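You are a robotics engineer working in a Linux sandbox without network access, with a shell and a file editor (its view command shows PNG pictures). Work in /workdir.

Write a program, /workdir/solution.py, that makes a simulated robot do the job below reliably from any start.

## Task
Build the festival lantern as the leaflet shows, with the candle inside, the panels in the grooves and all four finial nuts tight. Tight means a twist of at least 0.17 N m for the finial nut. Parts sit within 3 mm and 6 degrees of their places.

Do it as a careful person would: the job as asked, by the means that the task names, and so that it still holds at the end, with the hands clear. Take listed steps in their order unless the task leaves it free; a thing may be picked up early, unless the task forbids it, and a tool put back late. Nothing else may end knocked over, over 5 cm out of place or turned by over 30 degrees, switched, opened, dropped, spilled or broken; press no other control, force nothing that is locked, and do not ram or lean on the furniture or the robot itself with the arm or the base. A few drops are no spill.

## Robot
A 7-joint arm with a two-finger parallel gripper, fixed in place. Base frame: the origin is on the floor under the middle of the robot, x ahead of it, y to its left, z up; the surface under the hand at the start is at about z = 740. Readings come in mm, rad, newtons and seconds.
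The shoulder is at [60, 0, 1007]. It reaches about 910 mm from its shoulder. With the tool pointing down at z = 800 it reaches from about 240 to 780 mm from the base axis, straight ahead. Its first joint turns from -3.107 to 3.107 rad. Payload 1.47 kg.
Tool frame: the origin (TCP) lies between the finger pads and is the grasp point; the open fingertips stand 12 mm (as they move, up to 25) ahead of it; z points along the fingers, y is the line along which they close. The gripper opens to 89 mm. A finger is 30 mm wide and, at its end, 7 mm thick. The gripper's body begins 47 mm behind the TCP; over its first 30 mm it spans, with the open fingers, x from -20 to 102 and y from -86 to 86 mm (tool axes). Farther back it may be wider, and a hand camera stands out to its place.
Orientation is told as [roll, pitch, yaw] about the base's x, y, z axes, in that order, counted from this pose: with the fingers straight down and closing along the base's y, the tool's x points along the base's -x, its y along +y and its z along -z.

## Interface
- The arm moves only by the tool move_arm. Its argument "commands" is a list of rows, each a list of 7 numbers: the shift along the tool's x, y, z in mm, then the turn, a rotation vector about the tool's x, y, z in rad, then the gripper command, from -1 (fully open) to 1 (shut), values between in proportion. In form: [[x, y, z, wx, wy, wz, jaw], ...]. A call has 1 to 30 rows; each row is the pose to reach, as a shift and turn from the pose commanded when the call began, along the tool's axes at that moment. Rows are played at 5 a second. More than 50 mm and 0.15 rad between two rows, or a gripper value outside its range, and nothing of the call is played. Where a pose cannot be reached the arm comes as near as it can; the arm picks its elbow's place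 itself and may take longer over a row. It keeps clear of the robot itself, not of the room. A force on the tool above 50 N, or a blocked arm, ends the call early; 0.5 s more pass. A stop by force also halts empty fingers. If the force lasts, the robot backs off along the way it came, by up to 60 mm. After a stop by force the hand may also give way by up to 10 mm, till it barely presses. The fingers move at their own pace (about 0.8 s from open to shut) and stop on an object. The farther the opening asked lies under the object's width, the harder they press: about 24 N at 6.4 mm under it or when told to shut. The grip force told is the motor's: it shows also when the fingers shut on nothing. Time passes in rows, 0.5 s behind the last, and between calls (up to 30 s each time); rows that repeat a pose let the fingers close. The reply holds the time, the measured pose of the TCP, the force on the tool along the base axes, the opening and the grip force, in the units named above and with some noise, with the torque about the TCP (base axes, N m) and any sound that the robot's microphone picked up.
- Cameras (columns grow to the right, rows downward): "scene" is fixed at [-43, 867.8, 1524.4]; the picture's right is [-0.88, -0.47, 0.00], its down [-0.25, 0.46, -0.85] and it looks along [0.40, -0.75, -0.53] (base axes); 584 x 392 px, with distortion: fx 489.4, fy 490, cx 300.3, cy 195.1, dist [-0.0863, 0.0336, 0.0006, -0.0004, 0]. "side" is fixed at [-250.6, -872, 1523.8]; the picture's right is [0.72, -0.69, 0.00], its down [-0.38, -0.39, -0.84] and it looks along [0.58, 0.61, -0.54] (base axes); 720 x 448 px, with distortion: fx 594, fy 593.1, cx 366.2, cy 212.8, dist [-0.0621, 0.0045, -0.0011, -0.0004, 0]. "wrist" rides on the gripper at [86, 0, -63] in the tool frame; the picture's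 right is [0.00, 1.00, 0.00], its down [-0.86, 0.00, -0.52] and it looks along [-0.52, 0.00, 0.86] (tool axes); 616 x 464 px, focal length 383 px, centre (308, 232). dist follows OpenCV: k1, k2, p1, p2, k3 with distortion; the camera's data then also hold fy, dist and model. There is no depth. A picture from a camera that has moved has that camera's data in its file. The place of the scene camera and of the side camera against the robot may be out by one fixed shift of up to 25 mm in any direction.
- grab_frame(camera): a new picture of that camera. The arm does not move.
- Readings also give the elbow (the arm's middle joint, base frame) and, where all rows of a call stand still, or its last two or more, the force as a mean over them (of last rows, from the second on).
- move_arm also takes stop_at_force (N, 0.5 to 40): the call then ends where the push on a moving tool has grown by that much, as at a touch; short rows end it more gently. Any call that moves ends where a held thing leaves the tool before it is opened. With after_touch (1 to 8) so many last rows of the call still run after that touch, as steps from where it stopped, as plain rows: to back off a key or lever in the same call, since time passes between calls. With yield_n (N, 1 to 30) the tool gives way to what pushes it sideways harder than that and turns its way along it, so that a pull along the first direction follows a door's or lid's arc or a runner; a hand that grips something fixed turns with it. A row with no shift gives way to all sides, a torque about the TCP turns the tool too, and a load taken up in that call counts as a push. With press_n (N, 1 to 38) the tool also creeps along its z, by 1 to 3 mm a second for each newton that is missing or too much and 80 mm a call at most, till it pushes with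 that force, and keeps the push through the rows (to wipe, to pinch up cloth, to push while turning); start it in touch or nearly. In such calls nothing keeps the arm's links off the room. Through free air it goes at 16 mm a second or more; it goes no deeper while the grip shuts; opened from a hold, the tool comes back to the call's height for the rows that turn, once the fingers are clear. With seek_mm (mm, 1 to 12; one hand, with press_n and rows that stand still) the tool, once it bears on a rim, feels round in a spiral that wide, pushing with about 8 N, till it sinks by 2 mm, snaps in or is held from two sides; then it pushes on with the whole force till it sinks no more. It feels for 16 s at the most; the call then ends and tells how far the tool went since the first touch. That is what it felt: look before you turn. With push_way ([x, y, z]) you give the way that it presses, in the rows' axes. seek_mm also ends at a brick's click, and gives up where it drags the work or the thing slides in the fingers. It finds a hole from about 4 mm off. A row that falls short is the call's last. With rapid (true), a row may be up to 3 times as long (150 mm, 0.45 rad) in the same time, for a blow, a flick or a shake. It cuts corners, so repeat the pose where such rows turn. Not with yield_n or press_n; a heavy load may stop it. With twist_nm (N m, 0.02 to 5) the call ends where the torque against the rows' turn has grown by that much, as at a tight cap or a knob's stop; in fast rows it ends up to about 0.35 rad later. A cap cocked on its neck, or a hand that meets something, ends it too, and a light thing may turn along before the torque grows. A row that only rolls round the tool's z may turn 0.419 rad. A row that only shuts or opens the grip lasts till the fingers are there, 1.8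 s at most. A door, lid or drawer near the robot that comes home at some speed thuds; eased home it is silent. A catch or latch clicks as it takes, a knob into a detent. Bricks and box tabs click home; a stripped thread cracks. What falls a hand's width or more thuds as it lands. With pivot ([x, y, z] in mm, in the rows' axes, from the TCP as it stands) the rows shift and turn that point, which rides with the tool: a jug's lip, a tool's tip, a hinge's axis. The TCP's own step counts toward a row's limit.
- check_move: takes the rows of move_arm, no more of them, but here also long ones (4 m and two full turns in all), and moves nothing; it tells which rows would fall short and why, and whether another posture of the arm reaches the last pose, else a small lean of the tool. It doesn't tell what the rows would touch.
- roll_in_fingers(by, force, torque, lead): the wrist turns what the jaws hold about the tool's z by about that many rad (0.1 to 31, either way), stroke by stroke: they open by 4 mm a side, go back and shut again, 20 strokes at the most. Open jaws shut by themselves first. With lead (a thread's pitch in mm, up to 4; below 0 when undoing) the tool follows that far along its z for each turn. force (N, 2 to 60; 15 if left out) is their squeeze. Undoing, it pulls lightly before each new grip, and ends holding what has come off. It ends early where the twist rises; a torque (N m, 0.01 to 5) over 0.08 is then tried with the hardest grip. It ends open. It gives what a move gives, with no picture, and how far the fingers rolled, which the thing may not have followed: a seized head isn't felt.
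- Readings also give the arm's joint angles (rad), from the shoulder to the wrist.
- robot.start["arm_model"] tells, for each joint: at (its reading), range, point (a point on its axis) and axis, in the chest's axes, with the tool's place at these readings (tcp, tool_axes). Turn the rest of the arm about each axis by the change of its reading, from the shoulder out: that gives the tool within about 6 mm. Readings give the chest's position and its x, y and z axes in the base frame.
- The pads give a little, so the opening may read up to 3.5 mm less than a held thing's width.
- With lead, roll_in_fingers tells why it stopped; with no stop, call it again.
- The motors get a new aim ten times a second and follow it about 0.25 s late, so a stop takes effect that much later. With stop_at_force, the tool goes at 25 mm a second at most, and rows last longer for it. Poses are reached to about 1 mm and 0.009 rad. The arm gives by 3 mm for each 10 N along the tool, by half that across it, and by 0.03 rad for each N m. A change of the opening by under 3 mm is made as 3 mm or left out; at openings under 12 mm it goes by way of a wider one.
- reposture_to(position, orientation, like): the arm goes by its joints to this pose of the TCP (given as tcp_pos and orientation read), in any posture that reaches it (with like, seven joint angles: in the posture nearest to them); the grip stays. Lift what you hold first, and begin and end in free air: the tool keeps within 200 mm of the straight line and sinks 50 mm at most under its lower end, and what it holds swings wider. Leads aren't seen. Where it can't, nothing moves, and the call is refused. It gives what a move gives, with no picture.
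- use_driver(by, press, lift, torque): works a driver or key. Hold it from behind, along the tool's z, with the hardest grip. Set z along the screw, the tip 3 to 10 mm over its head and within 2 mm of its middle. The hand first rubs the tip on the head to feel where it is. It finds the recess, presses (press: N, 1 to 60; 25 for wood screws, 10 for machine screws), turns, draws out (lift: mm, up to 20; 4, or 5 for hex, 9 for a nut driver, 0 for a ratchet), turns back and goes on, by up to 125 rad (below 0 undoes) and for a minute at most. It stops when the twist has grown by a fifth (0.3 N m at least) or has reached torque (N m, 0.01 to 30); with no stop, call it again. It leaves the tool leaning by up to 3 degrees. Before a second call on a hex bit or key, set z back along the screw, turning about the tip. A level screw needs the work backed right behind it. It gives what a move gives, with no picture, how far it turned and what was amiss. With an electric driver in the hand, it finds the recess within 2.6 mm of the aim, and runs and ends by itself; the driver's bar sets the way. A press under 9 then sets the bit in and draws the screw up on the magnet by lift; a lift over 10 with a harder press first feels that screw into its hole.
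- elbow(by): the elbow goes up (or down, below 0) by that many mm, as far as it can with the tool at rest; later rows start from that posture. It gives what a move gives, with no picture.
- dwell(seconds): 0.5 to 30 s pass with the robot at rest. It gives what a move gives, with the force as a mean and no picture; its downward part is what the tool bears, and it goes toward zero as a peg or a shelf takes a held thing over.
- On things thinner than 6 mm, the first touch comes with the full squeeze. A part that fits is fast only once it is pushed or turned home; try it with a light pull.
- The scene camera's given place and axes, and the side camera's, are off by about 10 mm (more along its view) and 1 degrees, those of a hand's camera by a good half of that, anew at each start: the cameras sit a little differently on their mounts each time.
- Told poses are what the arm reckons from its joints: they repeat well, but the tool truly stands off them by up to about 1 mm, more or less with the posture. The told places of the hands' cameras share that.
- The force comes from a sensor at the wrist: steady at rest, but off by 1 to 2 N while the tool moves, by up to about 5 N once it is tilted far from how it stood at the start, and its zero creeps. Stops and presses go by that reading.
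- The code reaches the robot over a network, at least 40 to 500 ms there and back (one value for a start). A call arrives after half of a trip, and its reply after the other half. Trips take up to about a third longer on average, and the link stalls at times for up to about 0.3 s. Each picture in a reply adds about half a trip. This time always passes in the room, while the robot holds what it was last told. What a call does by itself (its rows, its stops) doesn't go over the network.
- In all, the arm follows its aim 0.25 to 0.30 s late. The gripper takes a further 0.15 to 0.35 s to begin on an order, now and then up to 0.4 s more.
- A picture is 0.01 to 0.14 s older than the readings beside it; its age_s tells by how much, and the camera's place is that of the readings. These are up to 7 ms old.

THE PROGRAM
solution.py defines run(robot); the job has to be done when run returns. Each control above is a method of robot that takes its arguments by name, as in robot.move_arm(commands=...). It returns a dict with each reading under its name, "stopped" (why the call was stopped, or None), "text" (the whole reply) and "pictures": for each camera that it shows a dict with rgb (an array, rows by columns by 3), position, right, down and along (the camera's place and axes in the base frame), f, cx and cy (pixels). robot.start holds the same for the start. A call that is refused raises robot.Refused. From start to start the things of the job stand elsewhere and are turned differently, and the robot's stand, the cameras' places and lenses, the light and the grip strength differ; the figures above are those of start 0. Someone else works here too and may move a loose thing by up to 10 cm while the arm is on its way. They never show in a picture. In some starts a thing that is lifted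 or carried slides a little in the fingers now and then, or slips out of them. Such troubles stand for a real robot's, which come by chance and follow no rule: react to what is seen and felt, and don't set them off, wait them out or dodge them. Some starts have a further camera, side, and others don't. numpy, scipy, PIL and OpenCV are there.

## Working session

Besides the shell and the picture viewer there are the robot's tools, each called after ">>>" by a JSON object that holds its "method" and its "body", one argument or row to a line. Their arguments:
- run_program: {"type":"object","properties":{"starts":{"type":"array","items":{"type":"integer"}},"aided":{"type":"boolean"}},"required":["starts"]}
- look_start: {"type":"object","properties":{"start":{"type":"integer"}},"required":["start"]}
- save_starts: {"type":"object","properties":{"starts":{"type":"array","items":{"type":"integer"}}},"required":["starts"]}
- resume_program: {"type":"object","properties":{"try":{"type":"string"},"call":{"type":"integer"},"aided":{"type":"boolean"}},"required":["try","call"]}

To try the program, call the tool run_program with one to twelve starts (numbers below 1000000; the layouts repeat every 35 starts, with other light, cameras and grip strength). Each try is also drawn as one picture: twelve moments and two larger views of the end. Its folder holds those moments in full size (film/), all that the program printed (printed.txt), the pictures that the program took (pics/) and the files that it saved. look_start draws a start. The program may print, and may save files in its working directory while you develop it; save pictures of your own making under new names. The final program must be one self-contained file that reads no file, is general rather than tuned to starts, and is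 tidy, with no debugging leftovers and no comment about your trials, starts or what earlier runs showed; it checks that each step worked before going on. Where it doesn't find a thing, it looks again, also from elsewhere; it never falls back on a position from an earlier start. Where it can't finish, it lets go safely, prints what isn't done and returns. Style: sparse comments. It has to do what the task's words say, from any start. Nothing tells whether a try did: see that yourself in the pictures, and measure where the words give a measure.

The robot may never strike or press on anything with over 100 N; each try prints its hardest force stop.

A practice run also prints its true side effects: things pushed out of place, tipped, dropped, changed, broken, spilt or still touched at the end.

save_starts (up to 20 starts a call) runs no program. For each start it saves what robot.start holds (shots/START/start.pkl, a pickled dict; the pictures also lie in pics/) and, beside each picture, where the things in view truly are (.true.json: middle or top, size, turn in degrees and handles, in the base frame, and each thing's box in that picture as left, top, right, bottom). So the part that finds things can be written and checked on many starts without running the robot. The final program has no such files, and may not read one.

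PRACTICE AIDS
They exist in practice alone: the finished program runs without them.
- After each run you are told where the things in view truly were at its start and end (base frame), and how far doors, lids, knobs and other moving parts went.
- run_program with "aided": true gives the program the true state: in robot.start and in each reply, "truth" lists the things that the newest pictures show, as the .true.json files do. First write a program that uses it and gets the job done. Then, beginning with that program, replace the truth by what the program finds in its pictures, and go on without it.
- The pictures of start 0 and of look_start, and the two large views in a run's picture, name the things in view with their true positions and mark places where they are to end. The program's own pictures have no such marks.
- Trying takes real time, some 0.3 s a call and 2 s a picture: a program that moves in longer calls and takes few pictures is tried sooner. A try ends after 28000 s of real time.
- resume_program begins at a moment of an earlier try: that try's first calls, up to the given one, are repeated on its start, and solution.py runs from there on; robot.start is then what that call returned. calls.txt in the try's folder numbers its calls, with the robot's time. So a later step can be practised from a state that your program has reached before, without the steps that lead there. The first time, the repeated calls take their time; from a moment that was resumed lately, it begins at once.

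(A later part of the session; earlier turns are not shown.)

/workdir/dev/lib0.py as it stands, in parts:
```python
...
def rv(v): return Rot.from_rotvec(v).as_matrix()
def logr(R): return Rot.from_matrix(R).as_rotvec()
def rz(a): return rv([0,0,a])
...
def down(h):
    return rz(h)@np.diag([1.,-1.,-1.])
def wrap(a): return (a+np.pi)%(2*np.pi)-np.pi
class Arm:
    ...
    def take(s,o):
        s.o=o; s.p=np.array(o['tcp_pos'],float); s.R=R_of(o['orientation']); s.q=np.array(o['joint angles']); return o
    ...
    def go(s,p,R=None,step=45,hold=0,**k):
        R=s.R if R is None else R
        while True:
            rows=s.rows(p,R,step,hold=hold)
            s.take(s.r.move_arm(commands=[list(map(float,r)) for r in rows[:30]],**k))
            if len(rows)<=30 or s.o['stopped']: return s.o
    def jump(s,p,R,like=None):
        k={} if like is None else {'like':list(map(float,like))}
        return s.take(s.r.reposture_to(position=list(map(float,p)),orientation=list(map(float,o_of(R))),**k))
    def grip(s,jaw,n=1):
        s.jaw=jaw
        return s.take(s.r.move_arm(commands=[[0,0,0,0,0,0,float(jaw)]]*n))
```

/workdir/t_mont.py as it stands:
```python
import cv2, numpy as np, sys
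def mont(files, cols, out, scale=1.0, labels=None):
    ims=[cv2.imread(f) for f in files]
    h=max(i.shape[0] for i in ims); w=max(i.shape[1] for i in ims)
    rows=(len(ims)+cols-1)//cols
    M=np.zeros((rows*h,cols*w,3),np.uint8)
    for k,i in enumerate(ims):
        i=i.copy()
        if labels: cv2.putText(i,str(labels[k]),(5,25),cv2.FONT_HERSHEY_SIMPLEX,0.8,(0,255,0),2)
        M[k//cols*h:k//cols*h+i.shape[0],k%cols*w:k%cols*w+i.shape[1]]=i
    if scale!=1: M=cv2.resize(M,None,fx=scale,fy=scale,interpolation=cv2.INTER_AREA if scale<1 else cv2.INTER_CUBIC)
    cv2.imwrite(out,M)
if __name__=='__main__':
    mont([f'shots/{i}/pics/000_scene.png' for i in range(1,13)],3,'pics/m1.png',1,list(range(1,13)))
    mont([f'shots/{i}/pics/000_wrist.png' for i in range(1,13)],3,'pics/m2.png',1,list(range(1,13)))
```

```bash
cd /workdir; ls -R runs/004_start0 | head -40; cut -c1-600 runs/004_start0/printed.txt | head -60; cat runs/004_start0/calls.txt | cut -c1-200
```

```text
runs/004_start0:
calls.txt
film
film.png
pics
printed.txt
solution.py

runs/004_start0/film:
00_0s.png
01_0s.png
02_6s.png
03_6s.png
04_6s.png
05_6s.png
06_11s.png
07_11s.png
08_11s.png
09_11s.png
10_15s.png
11_15s.png

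runs/004_start0/pics:
000_scene.json
000_scene.png
000_side.json
000_side.png
000_wrist.json
000_wrist.png
002_wrist.json
002_wrist.png
/workdir/runs/004_start0 ['.link', 'solution.py', 'printed.txt', 'pics']
dict_keys(['stopped', 'text', 'time_s', 'tcp_pos', 'orientation', 'wrist_force', 'wrist_torque', 'finger_gap', 'finger_force', 'joint angles', 'elbow', 'chest position', 'chest axes', 'truth', 'pictures', 'arm_model'])
[{'name': 'lantern base', 'centre': [532.0, -158.0, 810.0], 'size': [138.0, 138.0, 141.0], 'yaw': -65.0, 'tilt': 0, 'foot_top_z': [740.0, 881.0]}, {'name': 'electric candle', 'centre': [382.0, -17.0, 774.0], 'size': [38.0, 38.0, 68.0], 'yaw': -77.0, 'tilt': 0, 'foot_top_z': [740.0, 808.0]}, {'name': 'lantern roof', 'centre': [608.0, 44.0, 767.0], 'size': [138.0, 138.0, 55.0], 'yaw': 6.0, 'tilt': 0, 'foot_top_z': [740.0, 795.0]}, {'name': 'grooved post', 'centre': [402.0, 249.0, 802.0], 'size': [20.0, 20.0, 100.0], 'yaw': -53.0, 'tilt': 0, 'foot_top_z': [752.0, 852.0]}, {'name': 'grooved post',
time_s: 1.0
tcp_pos: [417.1, -201.5, 1042.8]
orientation: [0.0, 0.0, 0.0]
wrist_force: [-0.1, -0.1, 0.2]
wrist_torque: [0.02, -0.03, 0.0]
finger_gap: 88.8
finger_force: 0.0
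joint angles: [-0.674, -0.237, 0.141, 2.07, 0.035, 1.307, 2.597]
elbow: [49.9, 16.9, 1304.0]
joints allow a turn about the tool's z of: [0.524, -5.76]
chest position: [0.2, -0.1, 1007.0]
chest axes: [[1.0, 0.0, 0.0], [0.0, 1.0, 0.0], [0.0, 0.0, 1.0]]
dict_keys(['stopped', 'text', 'time_s', 'tcp_pos', 'orientation', 'wrist_force', 'wrist_torque', 'finger_gap', 'finger_force', 'joint angles', 'elbow', "joints allow a turn about the tool's z of", 'chest position', 'chest axes', 'truth', 'pictures']) dict_keys([])
taken
dict_keys(['stopped', 'text', 'taken', 'truth', 'pictures']) dict_keys(['wrist'])
{'stopped': None, 'text': 'would fall short: row 2 (row 2: joint 7 at its end (1 is at the shoulder); short by 0.0 mm and 1.431 rad; another posture of the arm reaches the last pose)', 'would fall short': 'row 2 (row 2: joint 7 at its end (1 is at the shoulder); short by 0.0 mm and 1.431 rad; another posture of the arm reaches the last pose)', 'truth': [{'name': 'lantern base', 'centre': [532.0, -158.0, 810.0], 'size': [138.0, 138.0, 141.0], 'yaw': -65.0, 'tilt': 0, 'foot_top_z': [740.0, 881.0]}, {'name': 'electric candle', 'centre': [382.0, -17.0, 774.0], 'size': [38.0, 38.0, 68.0], 'yaw': -7
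time_s: 5.5
tcp_pos: [399.6, -100.2, 1049.6]
orientation: [0.0, 0.0, -3.14]
wrist_force: [-0.1, 0.3, 0.0]
wrist_torque: [-0.04, -0.01, 0.0]
finger_gap: 88.8
finger_force: 0.0
joint angles: [1.068, -0.897, -0.895, 2.162, -0.656, 1.628, 0.36]
elbow: [-4.9, -202.0, 1216.2]
chest position: [0.2, -0.1, 1007.0]
chest axes: [[1.0, 0.0, 0.0], [0.0, 1.0, 0.0], [0.0, 0.0, 1.0]]
time_s: 7.0
tcp_pos: [399.8, -100.6, 1049.7]
orientation: [0.0, 0.0, -3.142]
wrist_force: [-0.2, 0.0, -0.1]
mean force: [-0.17, 0.03, -0.11]
wrist_torque: [0.0, -0.04, 0.01]
finger_gap: 88.8
finger_force: 0.0
joint angles: [1.066, -0.895, -0.895, 2.162, -0.656, 1.628, 0.36]
elbow: [-4.9, -202.0, 1216.2]
chest position: [0.2, -0.1, 1007.0]
chest axes: [[1.0, 0.0, 0.0], [0.0, 1.0, 0.0], [0.0, 0.0, 1.0]]
[0.3 0.2 0.3] [0.0, -0.002, -3.142] 8.2
[0.1 0.3 0.3] [0.0, 0.0, -3.142] 9.6
[0.1 0.6 0.1] [0.0, -0.002, -3.142] 10.7
[-0.2  0.5  0.1] [0.0, 0.0, -3.142] 12.0
[ 0.6 -0.4 -0.1] [0.0, -0.002, 3.142] 13.1
[ 0.2 -0.4 -0.1] [0.0, 0.0, -3.142] 14.5
1 1.0 s move_arm
2 1.4 s grab_frame
3 1.9 s check_move
4 5.5 s reposture_to
5 7.0 s dwell
6 8.2 s move_arm
7 9.6 s dwell
8 10.7 s move_arm
9 12.0 s dwell
10 13.1 s move_arm
11 14.5 s dwell
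```

```bash
cd /workdir; cat >> dev/lib0.py <<'E'
def tilted(h,t):
    return down(h)@rv([0,t,0])
CAM=np.array([86.,0,-63]); ALONG=np.array([-0.517,0,0.856])
def view_pose(target,dist,h,t=0.):
    R=tilted(h,t)
    return np.array(target)-R@(CAM+ALONG*dist),R
SHOTS=[]
def snap(A,name,cam='wrist'):
    o=A.r.grab_frame(camera=cam); p=dict(o['pictures'][cam]); p['tcp']=A.p.copy(); p['R']=A.R.copy(); p['truth']=o.get('truth'); p['name']=name; p['q']=A.q.copy()
    SHOTS.append(p); pickle.dump(SHOTS,open('shots.pkl','wb')); cv2.imwrite(f'my_{len(SHOTS)-1:02d}_{name}.png',p['rgb'][...,::-1]); return p
E
cat > solution.py <<'E'
import sys; sys.path.insert(0,'/workdir/dev')
from lib0 import *
def run(robot):
    A=Arm(robot)
    A.jump([450,0,1050],down(0.0))
    def look(name,tg,d,h,t=0.):
        p,R=view_pose(tg,d,h,t)
        A.go([A.p[0],A.p[1],1000]); A.go([p[0],p[1],1000],R); A.go(p,R,hold=2); print(name,A.p,A.o['stopped'],A.q); snap(A,name)
    look('post1',[395,200,852],150,0.5,0.54)
    look('post2',[395,200,830],200,0.5,-0.2)
    look('base1',[532,-158,800],250,-0.5,0.54)
    look('base2',[532,-158,820],240,1.5,-0.1)
    look('roof',[608,44,760],190,1.8,0.0)
    look('roof2',[608,44,760],190,2.3,-0.35)
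    look('candle',[382,-17,780],180,-1.4,-0.3)
    look('nut',[381,-240,752],140,1.6,-0.35)
    look('panel',[440,-360,800],210,-1.6,0.0)
    look('panel2',[440,-360,800],200,-2.4,-0.2)
E
```

```text
(no output)
```

>>> {"method": "run_program", "body": {
  "starts": [0],
  "aided": true
}}

```text
start 0: the program ran to its end; ended at 69 s after 41 calls; force stops 0; side effects: none; picture: runs/005_start0/film.png
truly, at the start (base frame, mm): lantern base middle [532.0, -158.0, 810.0], turned -65.0 degrees; electric candle middle [382.0, -17.0, 774.0], turned -77.0 degrees; lantern roof middle [608.0, 44.0, 767.0], turned 6.0 degrees; grooved post middle [402.0, 249.0, 802.0], turned -53.0 degrees; grooved post middle [444.0, 193.0, 802.0], turned 37.0 degrees; grooved post middle [346.0, 207.0, 802.0], turned 127.0 degrees; grooved post middle [388.0, 151.0, 802.0], turned -143.0 degrees; lantern panel middle [416.0, -360.0, 799.0], turned -92.0 degrees; lantern panel middle [466.0, -362.0, 799.0], turned -92.0 degrees; lantern panel middle [516.0, -363.0, 799.0], turned -92.0 degrees; lantern panel middle [566.0, -365.0, 799.0], turned -92.0 degrees; finial nut middle [381.0, -240.0, 752.0], turned -67.0 degrees; finial nut middle [302.0, -323.0, 752.0], turned 16.0 degrees; finial nut middle [323.0, -380.0, 752.0], turned 130.0 degrees; finial nut middle [334.0, -259.0, 752.0], turned 106.0 degrees; panel holder middle [492.0, -363.0, 753.0], turned -92.0 degrees
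truly, at the end (base frame, mm): lantern base middle [532.0, -158.0, 810.0], turned -65.0 degrees; electric candle middle [382.0, -17.0, 774.0], turned -77.0 degrees; lantern roof middle [608.0, 44.0, 767.0], turned 6.0 degrees; grooved post middle [402.0, 249.0, 802.0], turned -53.0 degrees; grooved post middle [444.0, 193.0, 802.0], turned 37.0 degrees; grooved post middle [346.0, 207.0, 802.0], turned 127.0 degrees; grooved post middle [388.0, 151.0, 802.0], turned -143.0 degrees; lantern panel middle [416.0, -360.0, 799.0], turned -92.0 degrees; lantern panel middle [466.0, -362.0, 799.0], turned -92.0 degrees; lantern panel middle [516.0, -363.0, 799.0], turned -92.0 degrees; lantern panel middle [566.0, -365.0, 799.0], turned -92.0 degrees; finial nut middle [381.0, -240.0, 752.0], turned -67.0 degrees; finial nut middle [302.0, -323.0, 752.0], turned 16.0 degrees; finial nut middle [323.0, -380.0, 752.0], turned 130.0 degrees; finial nut middle [334.0, -259.0, 752.0], turned 106.0 degrees; panel holder middle [492.0, -363.0, 753.0], turned -92.0 degrees
post1 [358.7 180.2 903.3] None [ 0.935 -0.695 -0.572  2.964 -0.949  0.365  0.712]
post2 [429.  218.2 932.1] None [ 1.386  0.086 -0.874  2.049  0.066  1.237 -0.023]
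base1 [ 496.4 -137.5  951.8] None [ 0.737 -0.529 -0.998  2.527 -1.086  0.607  1.012]
base2 [ 535.3 -105.2  958.2] None [ 1.639 -0.775 -1.468  1.946 -0.883  1.415 -1.08 ]
roof [604.8  56.6 859.7] None [ 2.215 -0.941 -1.792  1.801 -0.977  1.26  -1.093]
roof2 [577.   77.9 849.8] None [ 2.213 -0.812 -1.759  2.068 -1.288  1.192 -1.244]
candle [ 446.    -7.6 1001.2] None [ 2.014 -2.019 -0.639  2.279 -1.388  2.25  -3.061]
nut [ 381.  -233.7  810.5] None [ 1.124 -1.625 -1.41   2.546 -1.784  1.866 -1.138]
panel [ 411.3 -311.9  999.6] None [ 1.342 -1.724 -0.859  2.087 -1.564  2.129 -3.054]
panel2 [ 411.3 -311.9  999.6] None [ 1.342 -1.724 -0.859  2.087 -1.564  2.129 -3.054]
```

```bash
cd /workdir; cat > mont.py <<'E'
import cv2, numpy as np, sys
def mont(ims, cols, out, scale=1.0, labels=None):
    ims=[cv2.imread(f) if isinstance(f,str) else f for f in ims]
    h=max(i.shape[0] for i in ims); w=max(i.shape[1] for i in ims)
    rows=(len(ims)+cols-1)//cols
    M=np.zeros((rows*h,cols*w,3),np.uint8)
    for k,i in enumerate(ims):
        i=i.copy()
        if labels: cv2.putText(i,str(labels[k]),(3,14),cv2.FONT_HERSHEY_SIMPLEX,0.5,(0,255,0),1)
        M[k//cols*h:k//cols*h+i.shape[0],k%cols*w:k%cols*w+i.shape[1]]=i
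    if scale!=1: M=cv2.resize(M,None,fx=scale,fy=scale,interpolation=cv2.INTER_AREA if scale<1 else cv2.INTER_CUBIC)
    cv2.imwrite(out,M)
if __name__=='__main__':
    f=sys.argv[3:]
    mont(f,int(sys.argv[1]),'/workdir/pics/a.png',float(sys.argv[2]),[x.split('/')[-1][:-4] for x in f])
E
rm t_mont.py; python3 mont.py 3 1 runs/005_start0/my_0[0-5]*.png runs/005_start0/my_07*.png
```

```text
(no output)
```

View /workdir/pics/a.png

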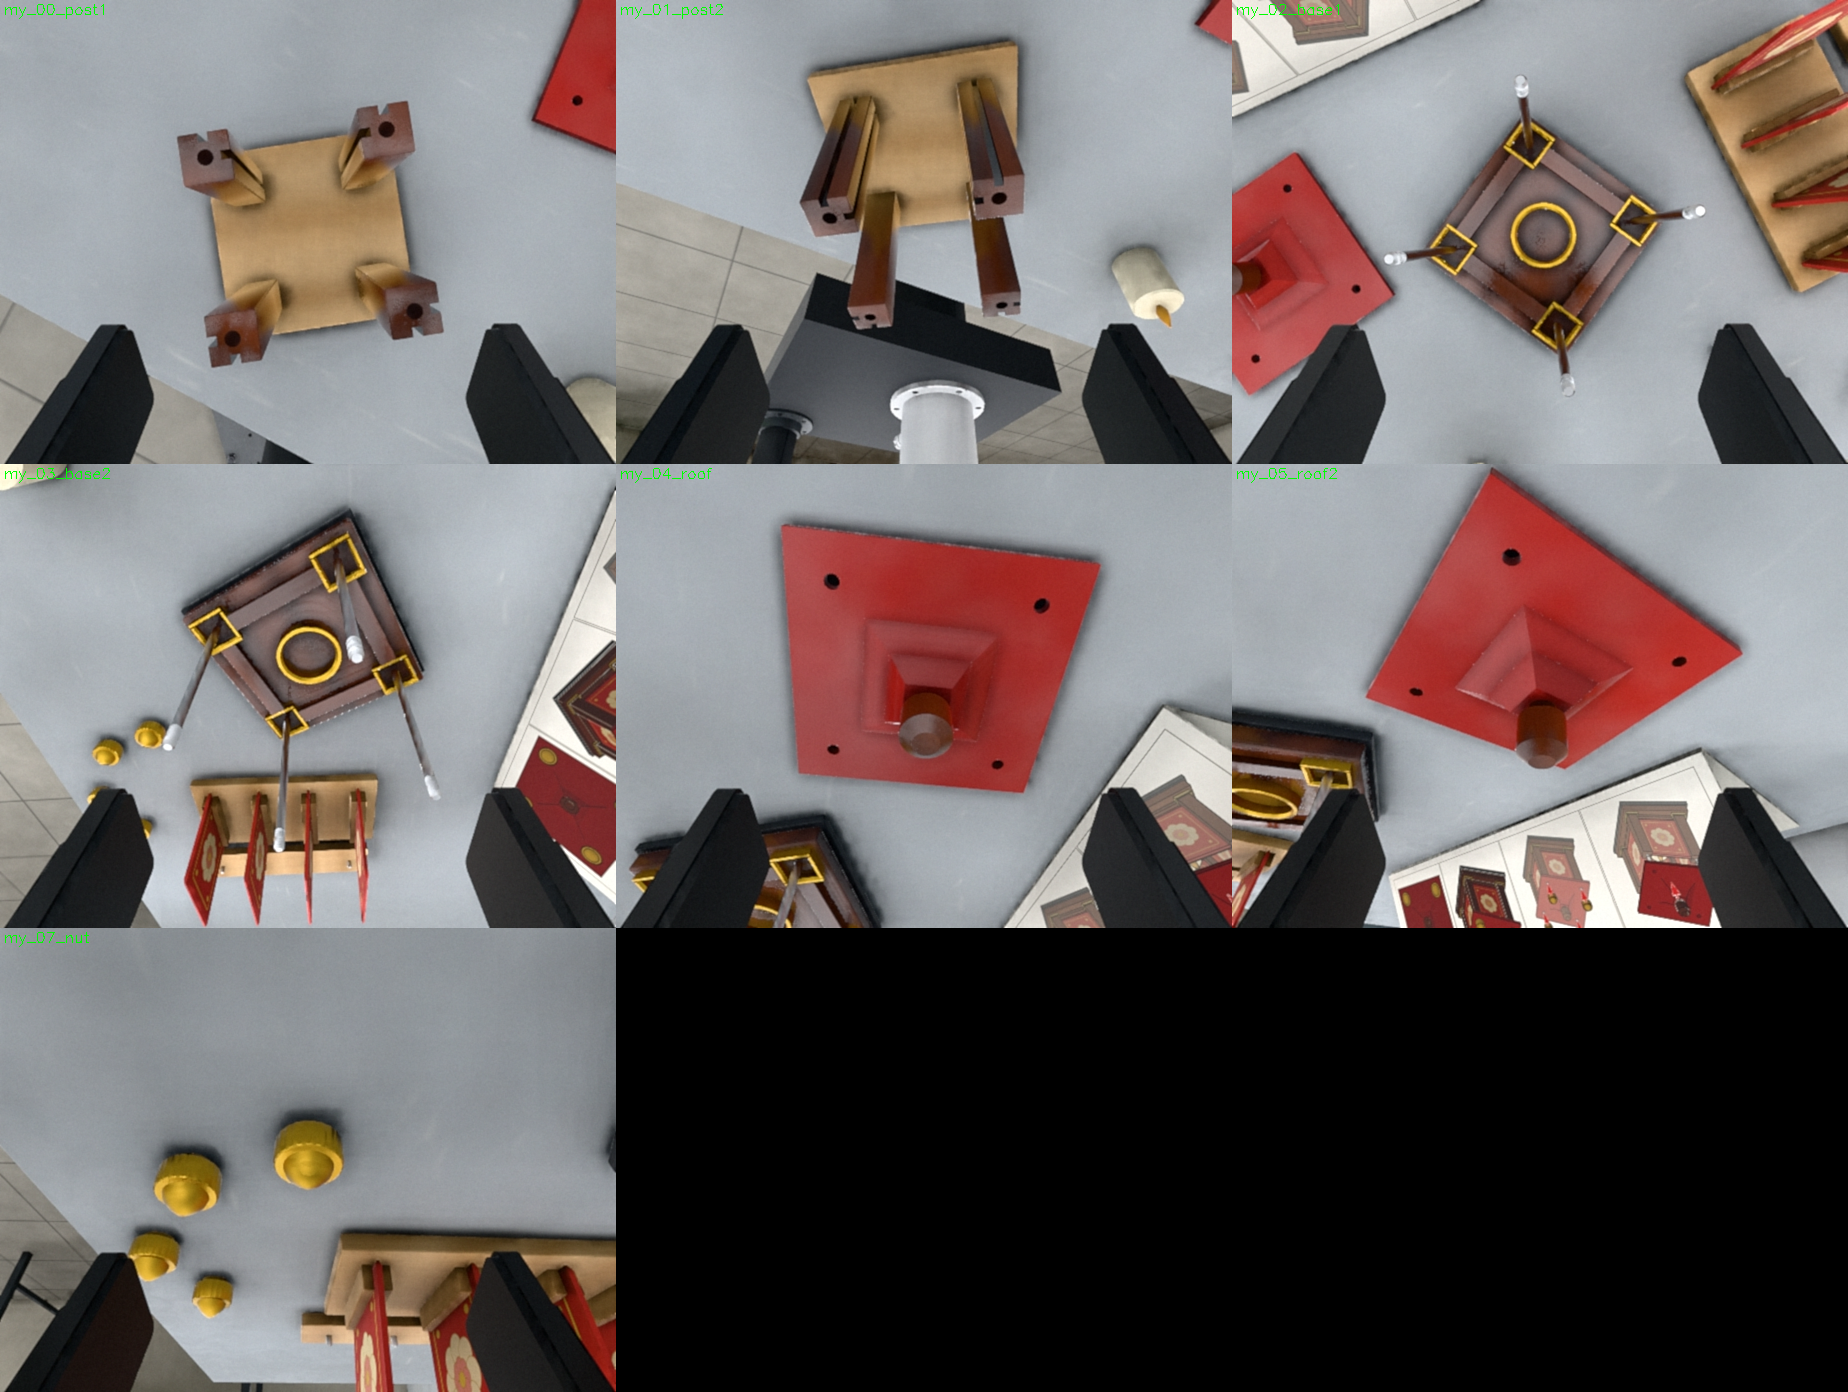

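```bash
cd /workdir; cat >> dev/lib0.py <<'E'
class Kin:
    def __init__(s,start):
        m=start['arm_model']; c=np.array(start['chest position'])
        s.at=np.array(m['at']); s.lim=np.array(m['range']); s.pt=np.array(m['point'])+c
        s.ax=np.array(m['axis']); s.ax/=np.linalg.norm(s.ax,axis=1)[:,None]
        s.tcp=np.array(m['tcp'])+c; s.R=Rot.from_matrix(np.array(m['tool_axes']).T).as_matrix()
    def fk(s,q):
        Rs=Rot.from_rotvec(s.ax*(q-s.at)[:,None]).as_matrix()
        R=np.eye(3); t=np.zeros(3); P=np.zeros((7,3)); W=np.zeros((7,3))
        for i in range(7):
            P[i]=R@s.pt[i]+t; W[i]=R@s.ax[i]
            t=t+R@(s.pt[i]-Rs[i]@s.pt[i]); R=R@Rs[i]
        return R@s.tcp+t,R@s.R,P,W
    def ik(s,p,R,q3=0.):
        d=p-R[:,2]*247-s.pt[0]; az=np.arctan2(d[1],d[0])
        q=np.array([az,0.0,q3,1.8,0.,1.3,wrap(az-np.arctan2(R[1,0],R[0,0]))])
        free=[0,1,3,4,5,6]
        for it in range(60):
            c,C,P,W=s.fk(q)
            e=np.r_[p-c,300*logr(R@C.T)]
            if np.abs(e).max()<0.05: break
            J=np.vstack([np.cross(W,c-P).T,300*W.T])[:,free]
            dq=np.linalg.solve(J.T@J+25*np.eye(6),J.T@e)
            q[free]+=dq*min(1,0.4/np.abs(dq).max())
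        else: return None
        q[6]=wrap(q[6])
        return q
E
cat > t.py <<'E'
import sys; sys.path.insert(0,'dev')
from lib0 import *
s=pickle.load(open('shots/0/start.pkl','rb'))
K=Kin(s)
np.set_printoptions(precision=3,suppress=True,linewidth=150)
print(K.fk(np.zeros(7))[2:], K.fk(np.zeros(7))[:2])
for i in (1,5,13,22):
    s2=pickle.load(open(f'shots/{i}/start.pkl','rb'))
    print(K.fk(np.array(s2['joint angles']))[0]-s2['tcp_pos'])
t=time.time()
for r in (250,300,400,500,600,700,760,780):
    for z in (760,900,1050):
        print(r,z,K.ik(np.array([r,0,z]),down(0.3)))
print(time.time()-t)
E
python3 t.py
```

```text
(array([[  60.2  ,   -0.1  , 1007.   ],
       [  60.2  ,   -0.1  , 1007.   ],
       [  60.214,   -0.048, 1300.034],
       [ 112.615,   -0.08 , 1299.971],
       [  35.042,   -0.125, 1642.557],
       [  35.042,   -0.125, 1642.557],
       [ -40.987,   -0.132, 1739.5  ]]), array([[ 0.,  0.,  1.],
       [ 0.,  1.,  0.],
       [-0., -0.,  1.],
       [ 0.,  1.,  0.],
       [-0., -0.,  1.],
       [ 0.,  1.,  0.],
       [-0., -0.,  1.]])) (array([ -41.049,   -0.166, 1889.3  ]), array([[-1.,  0., -0.],
       [-0., -1., -0.],
       [-0., -0.,  1.]]))
[0.204 0.358 0.75 ]
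[ 1.011 -0.324  0.389]
[ 0.273  0.297 -0.093]
[ 0.314 -0.673  0.119]
250 760 [ 0.001 -0.504  0.     3.23   0.     0.416 -0.299]
250 900 [ 0.001 -1.086  0.     3.003  0.     1.225 -0.299]
250 1050 [ 0.001 -1.032  0.     2.553 -0.     1.621 -0.299]
300 760 [ 0.001 -0.258  0.     3.058  0.     0.341 -0.3  ]
300 900 [ 0.001 -0.793  0.     2.885  0.     1.05  -0.3  ]
300 1050 [ 0.001 -0.84   0.     2.476 -0.     1.506 -0.3  ]
400 760 [ 0.     0.047  0.     2.72   0.     0.375 -0.3  ]
400 900 [ 0.    -0.354  0.     2.599  0.     0.897 -0.3  ]
400 1050 [ 0.    -0.475  0.     2.254 -0.     1.363 -0.3  ]
500 760 [ 0.     0.291  0.     2.361  0.     0.49  -0.3  ]
500 900 [ 0.    -0.015  0.     2.262  0.     0.894 -0.3  ]
500 1050 [ 0.    -0.135  0.     1.95  -0.     1.327 -0.3  ]
600 760 [ 0.     0.535  0.     1.956  0.     0.651 -0.3  ]
600 900 [ 0.     0.296  0.     1.862 -0.     0.984 -0.3  ]
600 1050 [ 0.     0.212  0.     1.541 -0.     1.389 -0.3  ]
700 760 [ 0.     0.827  0.     1.44  -0.     0.875 -0.3  ]
700 900 [ 0.     0.646  0.     1.327 -0.     1.169 -0.3  ]
700 1050 [ 0.     0.684  0.     0.834 -0.     1.624 -0.3  ]
760 760 [ 0.     1.09   0.     0.96  -0.     1.091 -0.3  ]
760 900 [ 0.     0.985  0.     0.747 -0.     1.409 -0.3  ]
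760 1050 None
780 760 [ 0.     1.257  0.     0.653 -0.     1.232 -0.3  ]
780 900 None
780 1050 None
0.04092550277709961
```

```bash
cd /workdir; cat > t.py <<'E'
import json, numpy as np
for i in range(35):
    t=json.load(open(f'shots/{i}/pics/000_scene.true.json'))['things']
    D=lambda n:[int(np.hypot(x['centre'][0]-60,x['centre'][1])) for x in t if x['name']==n]
    A=[int(np.degrees(np.arctan2(x['centre'][1],x['centre'][0]-60))) for x in t]
    b=[x for x in t if x['name']=='lantern base'][0]; a=np.radians(b['yaw']); R=np.array([[np.cos(a),-np.sin(a)],[np.sin(a),np.cos(a)]])
    rods=[int(np.linalg.norm(np.array(b['centre'][:2])-[60,0]+R@[sx*48,sy*48])) for sx in(-1,1) for sy in(-1,1)]
    print(i,'base',D('lantern base'),max(rods),'cand',D('electric candle'),'roof',D('lantern roof'),'posts',min(D('grooved post')),max(D('grooved post')),'pan',min(D('lantern panel')),max(D('lantern panel')),'nut',sorted(D('finial nut')),'az',min(A),max(A))
E
python3 t.py
```

```text
0 base [497] 565 cand [322] roof [549] posts 353 429 pan 506 623 nut [377, 400, 403, 462] az -55 36
1 base [708] 773 cand [530] roof [751] posts 524 610 pan 632 724 nut [473, 555, 695, 723] az 1 71
2 base [583] 651 cand [499] roof [844] posts 572 671 pan 515 665 nut [531, 569, 657, 769] az 8 83
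3 base [371] 426 cand [447] roof [524] posts 254 346 pan 479 596 nut [396, 542, 550, 668] az -58 43
4 base [569] 634 cand [359] roof [744] posts 426 525 pan 470 602 nut [305, 392, 515, 675] az 9 86
5 base [548] 608 cand [329] roof [592] posts 433 532 pan 498 621 nut [387, 668, 723, 732] az 11 83
6 base [432] 493 cand [447] roof [631] posts 478 576 pan 382 515 nut [524, 576, 651, 674] az 0 89
7 base [557] 614 cand [416] roof [626] posts 446 543 pan 516 663 nut [394, 589, 663, 720] az 8 86
8 base [316] 382 cand [402] roof [530] posts 364 458 pan 454 595 nut [658, 675, 721, 737] az -42 37
9 base [674] 739 cand [469] roof [728] posts 496 595 pan 608 757 nut [488, 518, 706, 781] az 10 76
10 base [506] 556 cand [647] roof [580] posts 364 437 pan 485 599 nut [463, 591, 609, 713] az -7 74
11 base [635] 701 cand [471] roof [735] posts 429 518 pan 577 723 nut [386, 500, 673, 735] az 13 80
12 base [457] 521 cand [619] roof [672] posts 438 535 pan 496 628 nut [402, 418, 589, 668] az 9 91
13 base [469] 536 cand [664] roof [770] posts 451 525 pan 605 738 nut [482, 678, 723, 802] az 3 68
14 base [566] 627 cand [525] roof [808] posts 562 643 pan 605 744 nut [441, 484, 630, 714] az 6 77
15 base [515] 583 cand [695] roof [747] posts 538 634 pan 569 703 nut [550, 657, 758, 822] az 4 74
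16 base [443] 493 cand [361] roof [658] posts 452 552 pan 447 591 nut [409, 626, 654, 702] az 16 91
17 base [501] 565 cand [371] roof [629] posts 405 490 pan 475 619 nut [335, 336, 347, 382] az -34 48
18 base [539] 590 cand [326] roof [675] posts 425 518 pan 522 671 nut [348, 653, 665, 720] az 19 89
19 base [545] 595 cand [582] roof [714] posts 691 768 pan 540 687 nut [433, 508, 610, 654] az 11 79
20 base [589] 642 cand [580] roof [622] posts 473 564 pan 449 592 nut [377, 419, 528, 608] az 7 99
21 base [503] 571 cand [349] roof [636] posts 426 497 pan 440 590 nut [666, 670, 706, 729] az 20 83
22 base [523] 591 cand [615] roof [785] posts 420 512 pan 582 710 nut [518, 559, 657, 817] az 0 73
23 base [625] 688 cand [504] roof [736] posts 498 596 pan 579 719 nut [537, 653, 680, 847] az 0 71
24 base [559] 621 cand [401] roof [533] posts 275 372 pan 559 675 nut [536, 694, 733, 805] az -61 13
25 base [538] 595 cand [686] roof [825] posts 584 680 pan 597 746 nut [466, 532, 575, 768] az 11 88
26 base [431] 491 cand [453] roof [589] posts 274 366 pan 526 670 nut [408, 611, 662, 706] az -62 45
27 base [479] 537 cand [770] roof [745] posts 547 646 pan 541 681 nut [508, 577, 591, 687] az 22 75
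28 base [548] 610 cand [682] roof [801] posts 547 633 pan 511 648 nut [423, 466, 522, 705] az 5 79
29 base [423] 479 cand [646] roof [713] posts 434 532 pan 476 604 nut [401, 503, 679, 707] az 10 87
30 base [449] 508 cand [606] roof [696] posts 441 539 pan 503 653 nut [345, 417, 444, 697] az -1 75
31 base [706] 759 cand [446] roof [728] posts 508 596 pan 557 654 nut [545, 639, 653, 819] az -2 66
32 base [533] 601 cand [449] roof [676] posts 499 598 pan 518 655 nut [404, 707, 760, 765] az 16 84
33 base [466] 531 cand [740] roof [737] posts 496 595 pan 540 673 nut [575, 672, 814, 829] az 2 76
34 base [637] 698 cand [506] roof [662] posts 456 543 pan 494 641 nut [409, 574, 654, 753] az 3 80
```

```bash
cd /workdir; cat >> dev/lib0.py <<'E'
def travel(A,K,p,R,zs=1000):
    p=np.array(p,float)
    if A.p[2]<zs-5: A.go([A.p[0],A.p[1],zs])
    u=np.array([p[0],p[1],max(zs,p[2])]); q=K.ik(u,R)
    A.jump(u,R,q); A.go(p,R,hold=2)
E
cat > solution.py <<'E'
import sys; sys.path.insert(0,'/workdir/dev')
from lib0 import *
np.set_printoptions(precision=2,suppress=True,linewidth=150)
def run(robot):
    A=Arm(robot); K=Kin(robot.start)
    def look(name,tg,d,h,t=0.):
        p,R=view_pose(tg,d,h,t)
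        travel(A,K,p,R); snap(A,name)
    for h in (-2.6,-1.4,0,1.4,2.6):
        look('roof',[608,44,750],230,h,0.0)
    look('roof',[608,44,750],300,0,0.5)
    look('roof',[608,44,750],250,1.5,0.5)
    for h in (-2.8,-1.7,-0.5,0.7,1.9):
        look('base',[532,-158,820],230,h,0.0)
    look('base',[532,-158,820],300,0,0.5)
    look('post',[395,200,852],150,-0.5,0.0)
    look('post',[395,200,852],150,1.5,0.0)
    look('candle',[382,-17,780],170,-0.4,-0.3)
    look('panel',[440,-360,800],210,-3.0,0.0)
    look('panel',[440,-360,800],200,-1.6,0)
    look('panel',[490,-360,800],230,0,0)
    look('nut',[381,-240,752],130,1.6,-0.5)
    travel(A,K,[480,0,800],down(0))
    for jaw in (-1,-0.5,0,0.2,0.45,0.7,0.9,1):
        A.grip(jaw,3); g=A.o['finger_gap']
        A.go([480,0,772]); A.go([480,0,740],step=2,stop_at_force=3); z=A.p[2]
        o=A.take(robot.dwell(seconds=0.5))
        print(jaw,g,z,A.p[2],o['mean force'],A.o['finger_force'])
        A.go([480,0,800]); 
        if jaw in (0,0.45,1): snap(A,'fing')
E
```

```text
(no output)
```

>>> {"method": "run_program", "body": {
  "starts": [0],
  "aided": true
}}

```text
start 0: the program ran to its end; ended at 205 s after 124 calls; force stops 0; side effects: none; picture: runs/006_start0/film.png
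truly, at the start (base frame, mm): lantern base middle [532.0, -158.0, 810.0], turned -65.0 degrees; electric candle middle [382.0, -17.0, 774.0], turned -77.0 degrees; lantern roof middle [608.0, 44.0, 767.0], turned 6.0 degrees; grooved post middle [402.0, 249.0, 802.0], turned -53.0 degrees; grooved post middle [444.0, 193.0, 802.0], turned 37.0 degrees; grooved post middle [346.0, 207.0, 802.0], turned 127.0 degrees; grooved post middle [388.0, 151.0, 802.0], turned -143.0 degrees; lantern panel middle [416.0, -360.0, 799.0], turned -92.0 degrees; lantern panel middle [466.0, -362.0, 799.0], turned -92.0 degrees; lantern panel middle [516.0, -363.0, 799.0], turned -92.0 degrees; lantern panel middle [566.0, -365.0, 799.0], turned -92.0 degrees; finial nut middle [381.0, -240.0, 752.0], turned -67.0 degrees; finial nut middle [302.0, -323.0, 752.0], turned 16.0 degrees; finial nut middle [323.0, -380.0, 752.0], turned 130.0 degrees; finial nut middle [334.0, -259.0, 752.0], turned 106.0 degrees; panel holder middle [492.0, -363.0, 753.0], turned -92.0 degrees
truly, at the end (base frame, mm): lantern base middle [532.0, -158.0, 810.0], turned -65.0 degrees; electric candle middle [382.0, -17.0, 774.0], turned -77.0 degrees; lantern roof middle [608.0, 44.0, 767.0], turned 6.0 degrees; grooved post middle [402.0, 249.0, 802.0], turned -53.0 degrees; grooved post middle [444.0, 193.0, 802.0], turned 37.0 degrees; grooved post middle [346.0, 207.0, 802.0], turned 127.0 degrees; grooved post middle [388.0, 151.0, 802.0], turned -143.0 degrees; lantern panel middle [416.0, -360.0, 799.0], turned -92.0 degrees; lantern panel middle [466.0, -362.0, 799.0], turned -92.0 degrees; lantern panel middle [516.0, -363.0, 799.0], turned -92.0 degrees; lantern panel middle [566.0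, -365.0, 799.0], turned -92.0 degrees; finial nut middle [381.0, -240.0, 752.0], turned -67.0 degrees; finial nut middle [302.0, -323.0, 752.0], turned 16.0 degrees; finial nut middle [323.0, -380.0, 752.0], turned 130.0 degrees; finial nut middle [334.0, -259.0, 752.0], turned 106.0 degrees; post holder middle [395.0, 200.0, 755.0], turned -53.0 degrees
-1 88.8 752.1 752.2 [0.44, 0.04, 0.78] 0.1
-0.5 66.7 759.2 759.3 [0.09, -0.06, 0.31] 0.2
0 43.9 763.4 763.5 [0.4, -0.12, 0.62] 0.0
0.2 36.1 764.4 764.4 [0.4, 0.11, 0.14] 0.0
0.45 23.9 765.1 765.1 [0.26, 0.16, 0.28] 0.0
0.7 12.9 764.8 764.8 [0.13, -0.29, 0.23] 0.1
0.9 3.9 764.7 764.7 [0.14, -0.13, 0.38] 0.1
1 0.0 764.1 764.1 [0.19, 0.11, 0.23] 19.3
```

```bash
cd /workdir; ls runs/006_start0/*.png | tr '\n' ' '; cd runs/006_start0; python3 ../../mont.py 3 1 my_08* my_13* my_15* my_16* my_17* my_18* 
```

```text
runs/006_start0/film.png runs/006_start0/my_00_roof.png runs/006_start0/my_01_roof.png runs/006_start0/my_02_roof.png runs/006_start0/my_03_roof.png runs/006_start0/my_04_roof.png runs/006_start0/my_05_roof.png runs/006_start0/my_06_roof.png runs/006_start0/my_07_base.png runs/006_start0/my_08_base.png runs/006_start0/my_09_base.png runs/006_start0/my_10_base.png runs/006_start0/my_11_base.png runs/006_start0/my_12_base.png runs/006_start0/my_13_post.png runs/006_start0/my_14_post.png runs/006_start0/my_15_candle.png runs/006_start0/my_16_panel.png runs/006_start0/my_17_panel.png runs/006_start0/my_18_panel.png runs/006_start0/my_19_nut.png runs/006_start0/my_20_fing.png runs/006_start0/my_21_fing.png runs/006_start0/my_22_fing.png 
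```

View /workdir/pics/a.png

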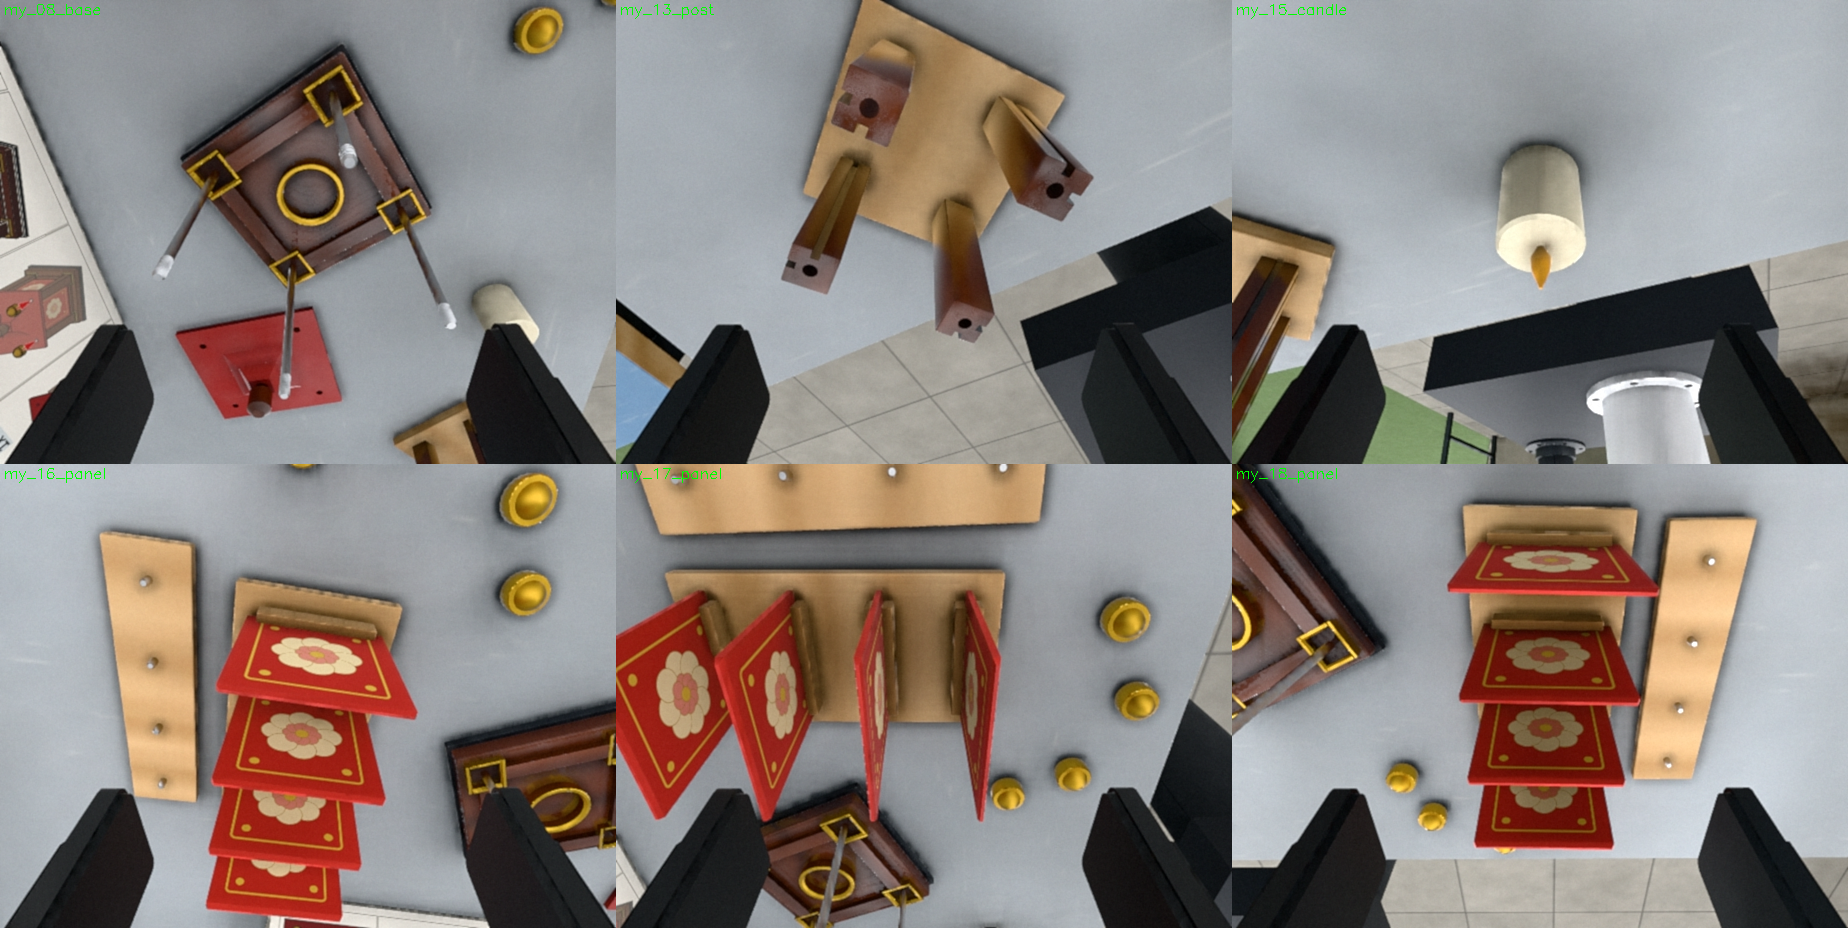

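```bash
cd /workdir; cat > dev/vis0.py <<'E'
import numpy as np, cv2, pickle
from lib0 import *
from scipy.optimize import least_squares
def campose(p,c):
    C=np.array([p['right'],p['down'],p['along']]).T; C=Rot.from_matrix(C).as_matrix()
    return np.array(p['position'])+C@c[:3], C@rv(c[3:6])
def proj(p,c,X):
    o,C=campose(p,c); Y=(np.atleast_2d(X)-o)@C; f=p['f']*(1+(c[6] if len(c)>6 else 0))
    return Y[:,:2]/Y[:,2:]*f+[p['cx']-.5,p['cy']-.5]
def back(p,c,uv,z):
    o,C=campose(p,c); uv=np.atleast_2d(uv).astype(float)
    d=np.c_[(uv-[p['cx']-.5,p['cy']-.5])/p['f'],np.ones(len(uv))]@C.T
    return o+d*((z-o[2])/d[:,2])[:,None]
def ortho(p,c,ctr,z,half,res,yaw=0):
    g=np.arange(-half,half+1e-6,res); X,Y=np.meshgrid(g,-g)
    P=np.c_[X.ravel(),Y.ravel(),np.zeros(X.size)]@rz(yaw).T+[ctr[0],ctr[1],z]
    uv=proj(p,c,P).astype(np.float32).reshape(*X.shape,2)
    return cv2.remap(p['rgb'],uv[...,0],uv[...,1],cv2.INTER_CUBIC)
def tri(ps,c,uvs):
    r=least_squares(lambda X:np.concatenate([proj(p,c,X)[0]-u for p,u in zip(ps,uvs)]),back(ps[0],c,uvs[0],800)[0]); return r.x,np.abs(r.fun).max()
E
cat > t.py <<'E'
import sys; sys.path.insert(0,'dev')
from vis0 import *
np.set_printoptions(precision=3,suppress=True,linewidth=150)
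S=pickle.load(open('runs/006_start0/shots.pkl','rb'))
c0=np.zeros(6)
H=np.array([[48,48,0],[-48,48,0],[-48,-48,0],[48,-48,0.]])
obs=[]
for i,p in enumerate(S[:7]):
    im=p['rgb'].astype(float); r=im[...,0]
    for k,u in enumerate(proj(p,c0,H@rz(np.radians(6)).T+[608,44,746])):
        x,y=int(u[0]),int(u[1]); 
        if not(20<x<596 and 20<y<444): continue
        w=r[y-18:y+19,x-18:x+19]; bg=np.median(w); m=(w<0.55*bg).astype(np.uint8)
        n,l,st,ce=cv2.connectedComponentsWithStats(m)
        if n<2 or bg<100: continue
        j=1+np.argmin(np.linalg.norm(ce[1:]-18,axis=1))
        if st[j,4]>200: continue
        mm=cv2.dilate((l==j).astype(np.uint8),np.ones((5,5)))
        wt=np.clip((0.85*bg-w)/(0.5*bg),0,1)*mm; yy,xx=np.mgrid[:37,:37]
        obs.append((i,k,np.array([(wt*xx).sum()/wt.sum()+x-18,(wt*yy).sum()/wt.sum()+y-18])))
print(len(obs))
for nf in (6,7):
    def f(v):
        c=v[:nf]; x,y,z,a,s=v[nf:]
        P=H*s/48@rz(a).T+[x,y,z]
        return np.concatenate([proj(S[i],c,P[k])[0]-u for i,k,u in obs])
    r=least_squares(f,np.r_[np.zeros(nf),608,44,746,0.1,48],x_scale='jac')
    print(r.x,np.degrees(r.x[3:6]),r.fun.std(), np.sqrt(np.diag(np.linalg.inv(r.jac.T@r.jac)))*r.fun.std())
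    if nf==6: np.save('dev/c6.npy',r.x[:6]); print(r.fun.reshape(-1,2).T)
E
python3 t.py
```

```text
28
[  2.447   1.04    5.971   0.008  -0.013   0.011 607.8    43.528 745.481   0.098  47.859] [ 0.461 -0.73   0.649] 0.1866117057192555 [0.219 0.295 1.075 0.001 0.001 0.003 0.024 0.025 0.154 0.003 0.219]
[[-0.061 -0.131 -0.153 -0.006 -0.151  0.083 -0.023 -0.109 -0.073 -0.008 -0.024  0.04   0.416  0.497  0.347  0.388 -0.169 -0.064 -0.11   0.023  0.092
   0.064 -0.073  0.023 -0.135 -0.139 -0.321 -0.245]
 [ 0.093  0.143  0.257  0.116  0.118  0.049 -0.088  0.032  0.07   0.096  0.067  0.073  0.187  0.264 -0.093 -0.058 -0.364 -0.441 -0.261 -0.336  0.062
  -0.017  0.216  0.033 -0.13  -0.166 -0.051  0.142]]
[  2.442   1.007   6.054   0.008  -0.013   0.011   0.002 607.8    43.529 745.463   0.098  47.765] [ 0.454 -0.728  0.647] 0.18643595302950475 [0.219 0.311 1.103 0.001 0.001 0.003 0.005 0.024 0.025 0.163 0.003 0.361]
```

```bash
cd /workdir; cat > t.py <<'E'
import sys; sys.path.insert(0,'dev')
from vis0 import *
from mont import mont
S=pickle.load(open('runs/006_start0/shots.pkl','rb')); S5=pickle.load(open('runs/005_start0/shots.pkl','rb'))
c=np.load('dev/c6.npy')
def grid(im,res,step):
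    im=np.ascontiguousarray(im[...,::-1]); n=im.shape[0]; m=(n-1)/2
    for k in np.arange(-(m*res//step)*step,m*res,step):
        v=int(round(m+k/res)); col=(0,255,0) if k==0 else (255,255,0)
        cv2.line(im,(v,0),(v,10),col,1); cv2.line(im,(0,v),(10,v),col,1); cv2.line(im,(v,n-10),(v,n),col,1); cv2.line(im,(n-10,v),(n,v),col,1)
    return im
def crop(p,X,h,s):
    u=proj(p,c,X)[0].astype(int); im=cv2.copyMakeBorder(p['rgb'],200,200,200,200,0)[u[1]+200-h:u[1]+200+h,u[0]+200-h:u[0]+200+h,::-1]
    return cv2.resize(im,(s,s),interpolation=cv2.INTER_CUBIC)
y=np.radians(-65); B=np.array([532,-158,0]); r=B+rz(y)@[48,-48,0]
L=[grid(ortho(S5[0],c,(402,249),852,15,0.0667,np.radians(-53)),0.0667,2),
 grid(ortho(S[13],c,(444,193),852,15,0.0667,np.radians(37)),0.0667,2),
 grid(ortho(S5[2],c,B,765,75,0.333,y),0.333,10),
 grid(ortho(S[5],c,(607.8,43.5),745.5,75,0.333,0.098),0.333,10),
 crop(S[8],B+rz(y)@[48,48,875],25,450),crop(S[9],B+rz(y)@[48,48,762],45,450),
 crop(S[19],[381,-240,752],50,450),crop(S5[5],[608,44,770],100,450)]
mont(L,4,'pics/a.png')
E
python3 t.py
```

```text
(no output)
```

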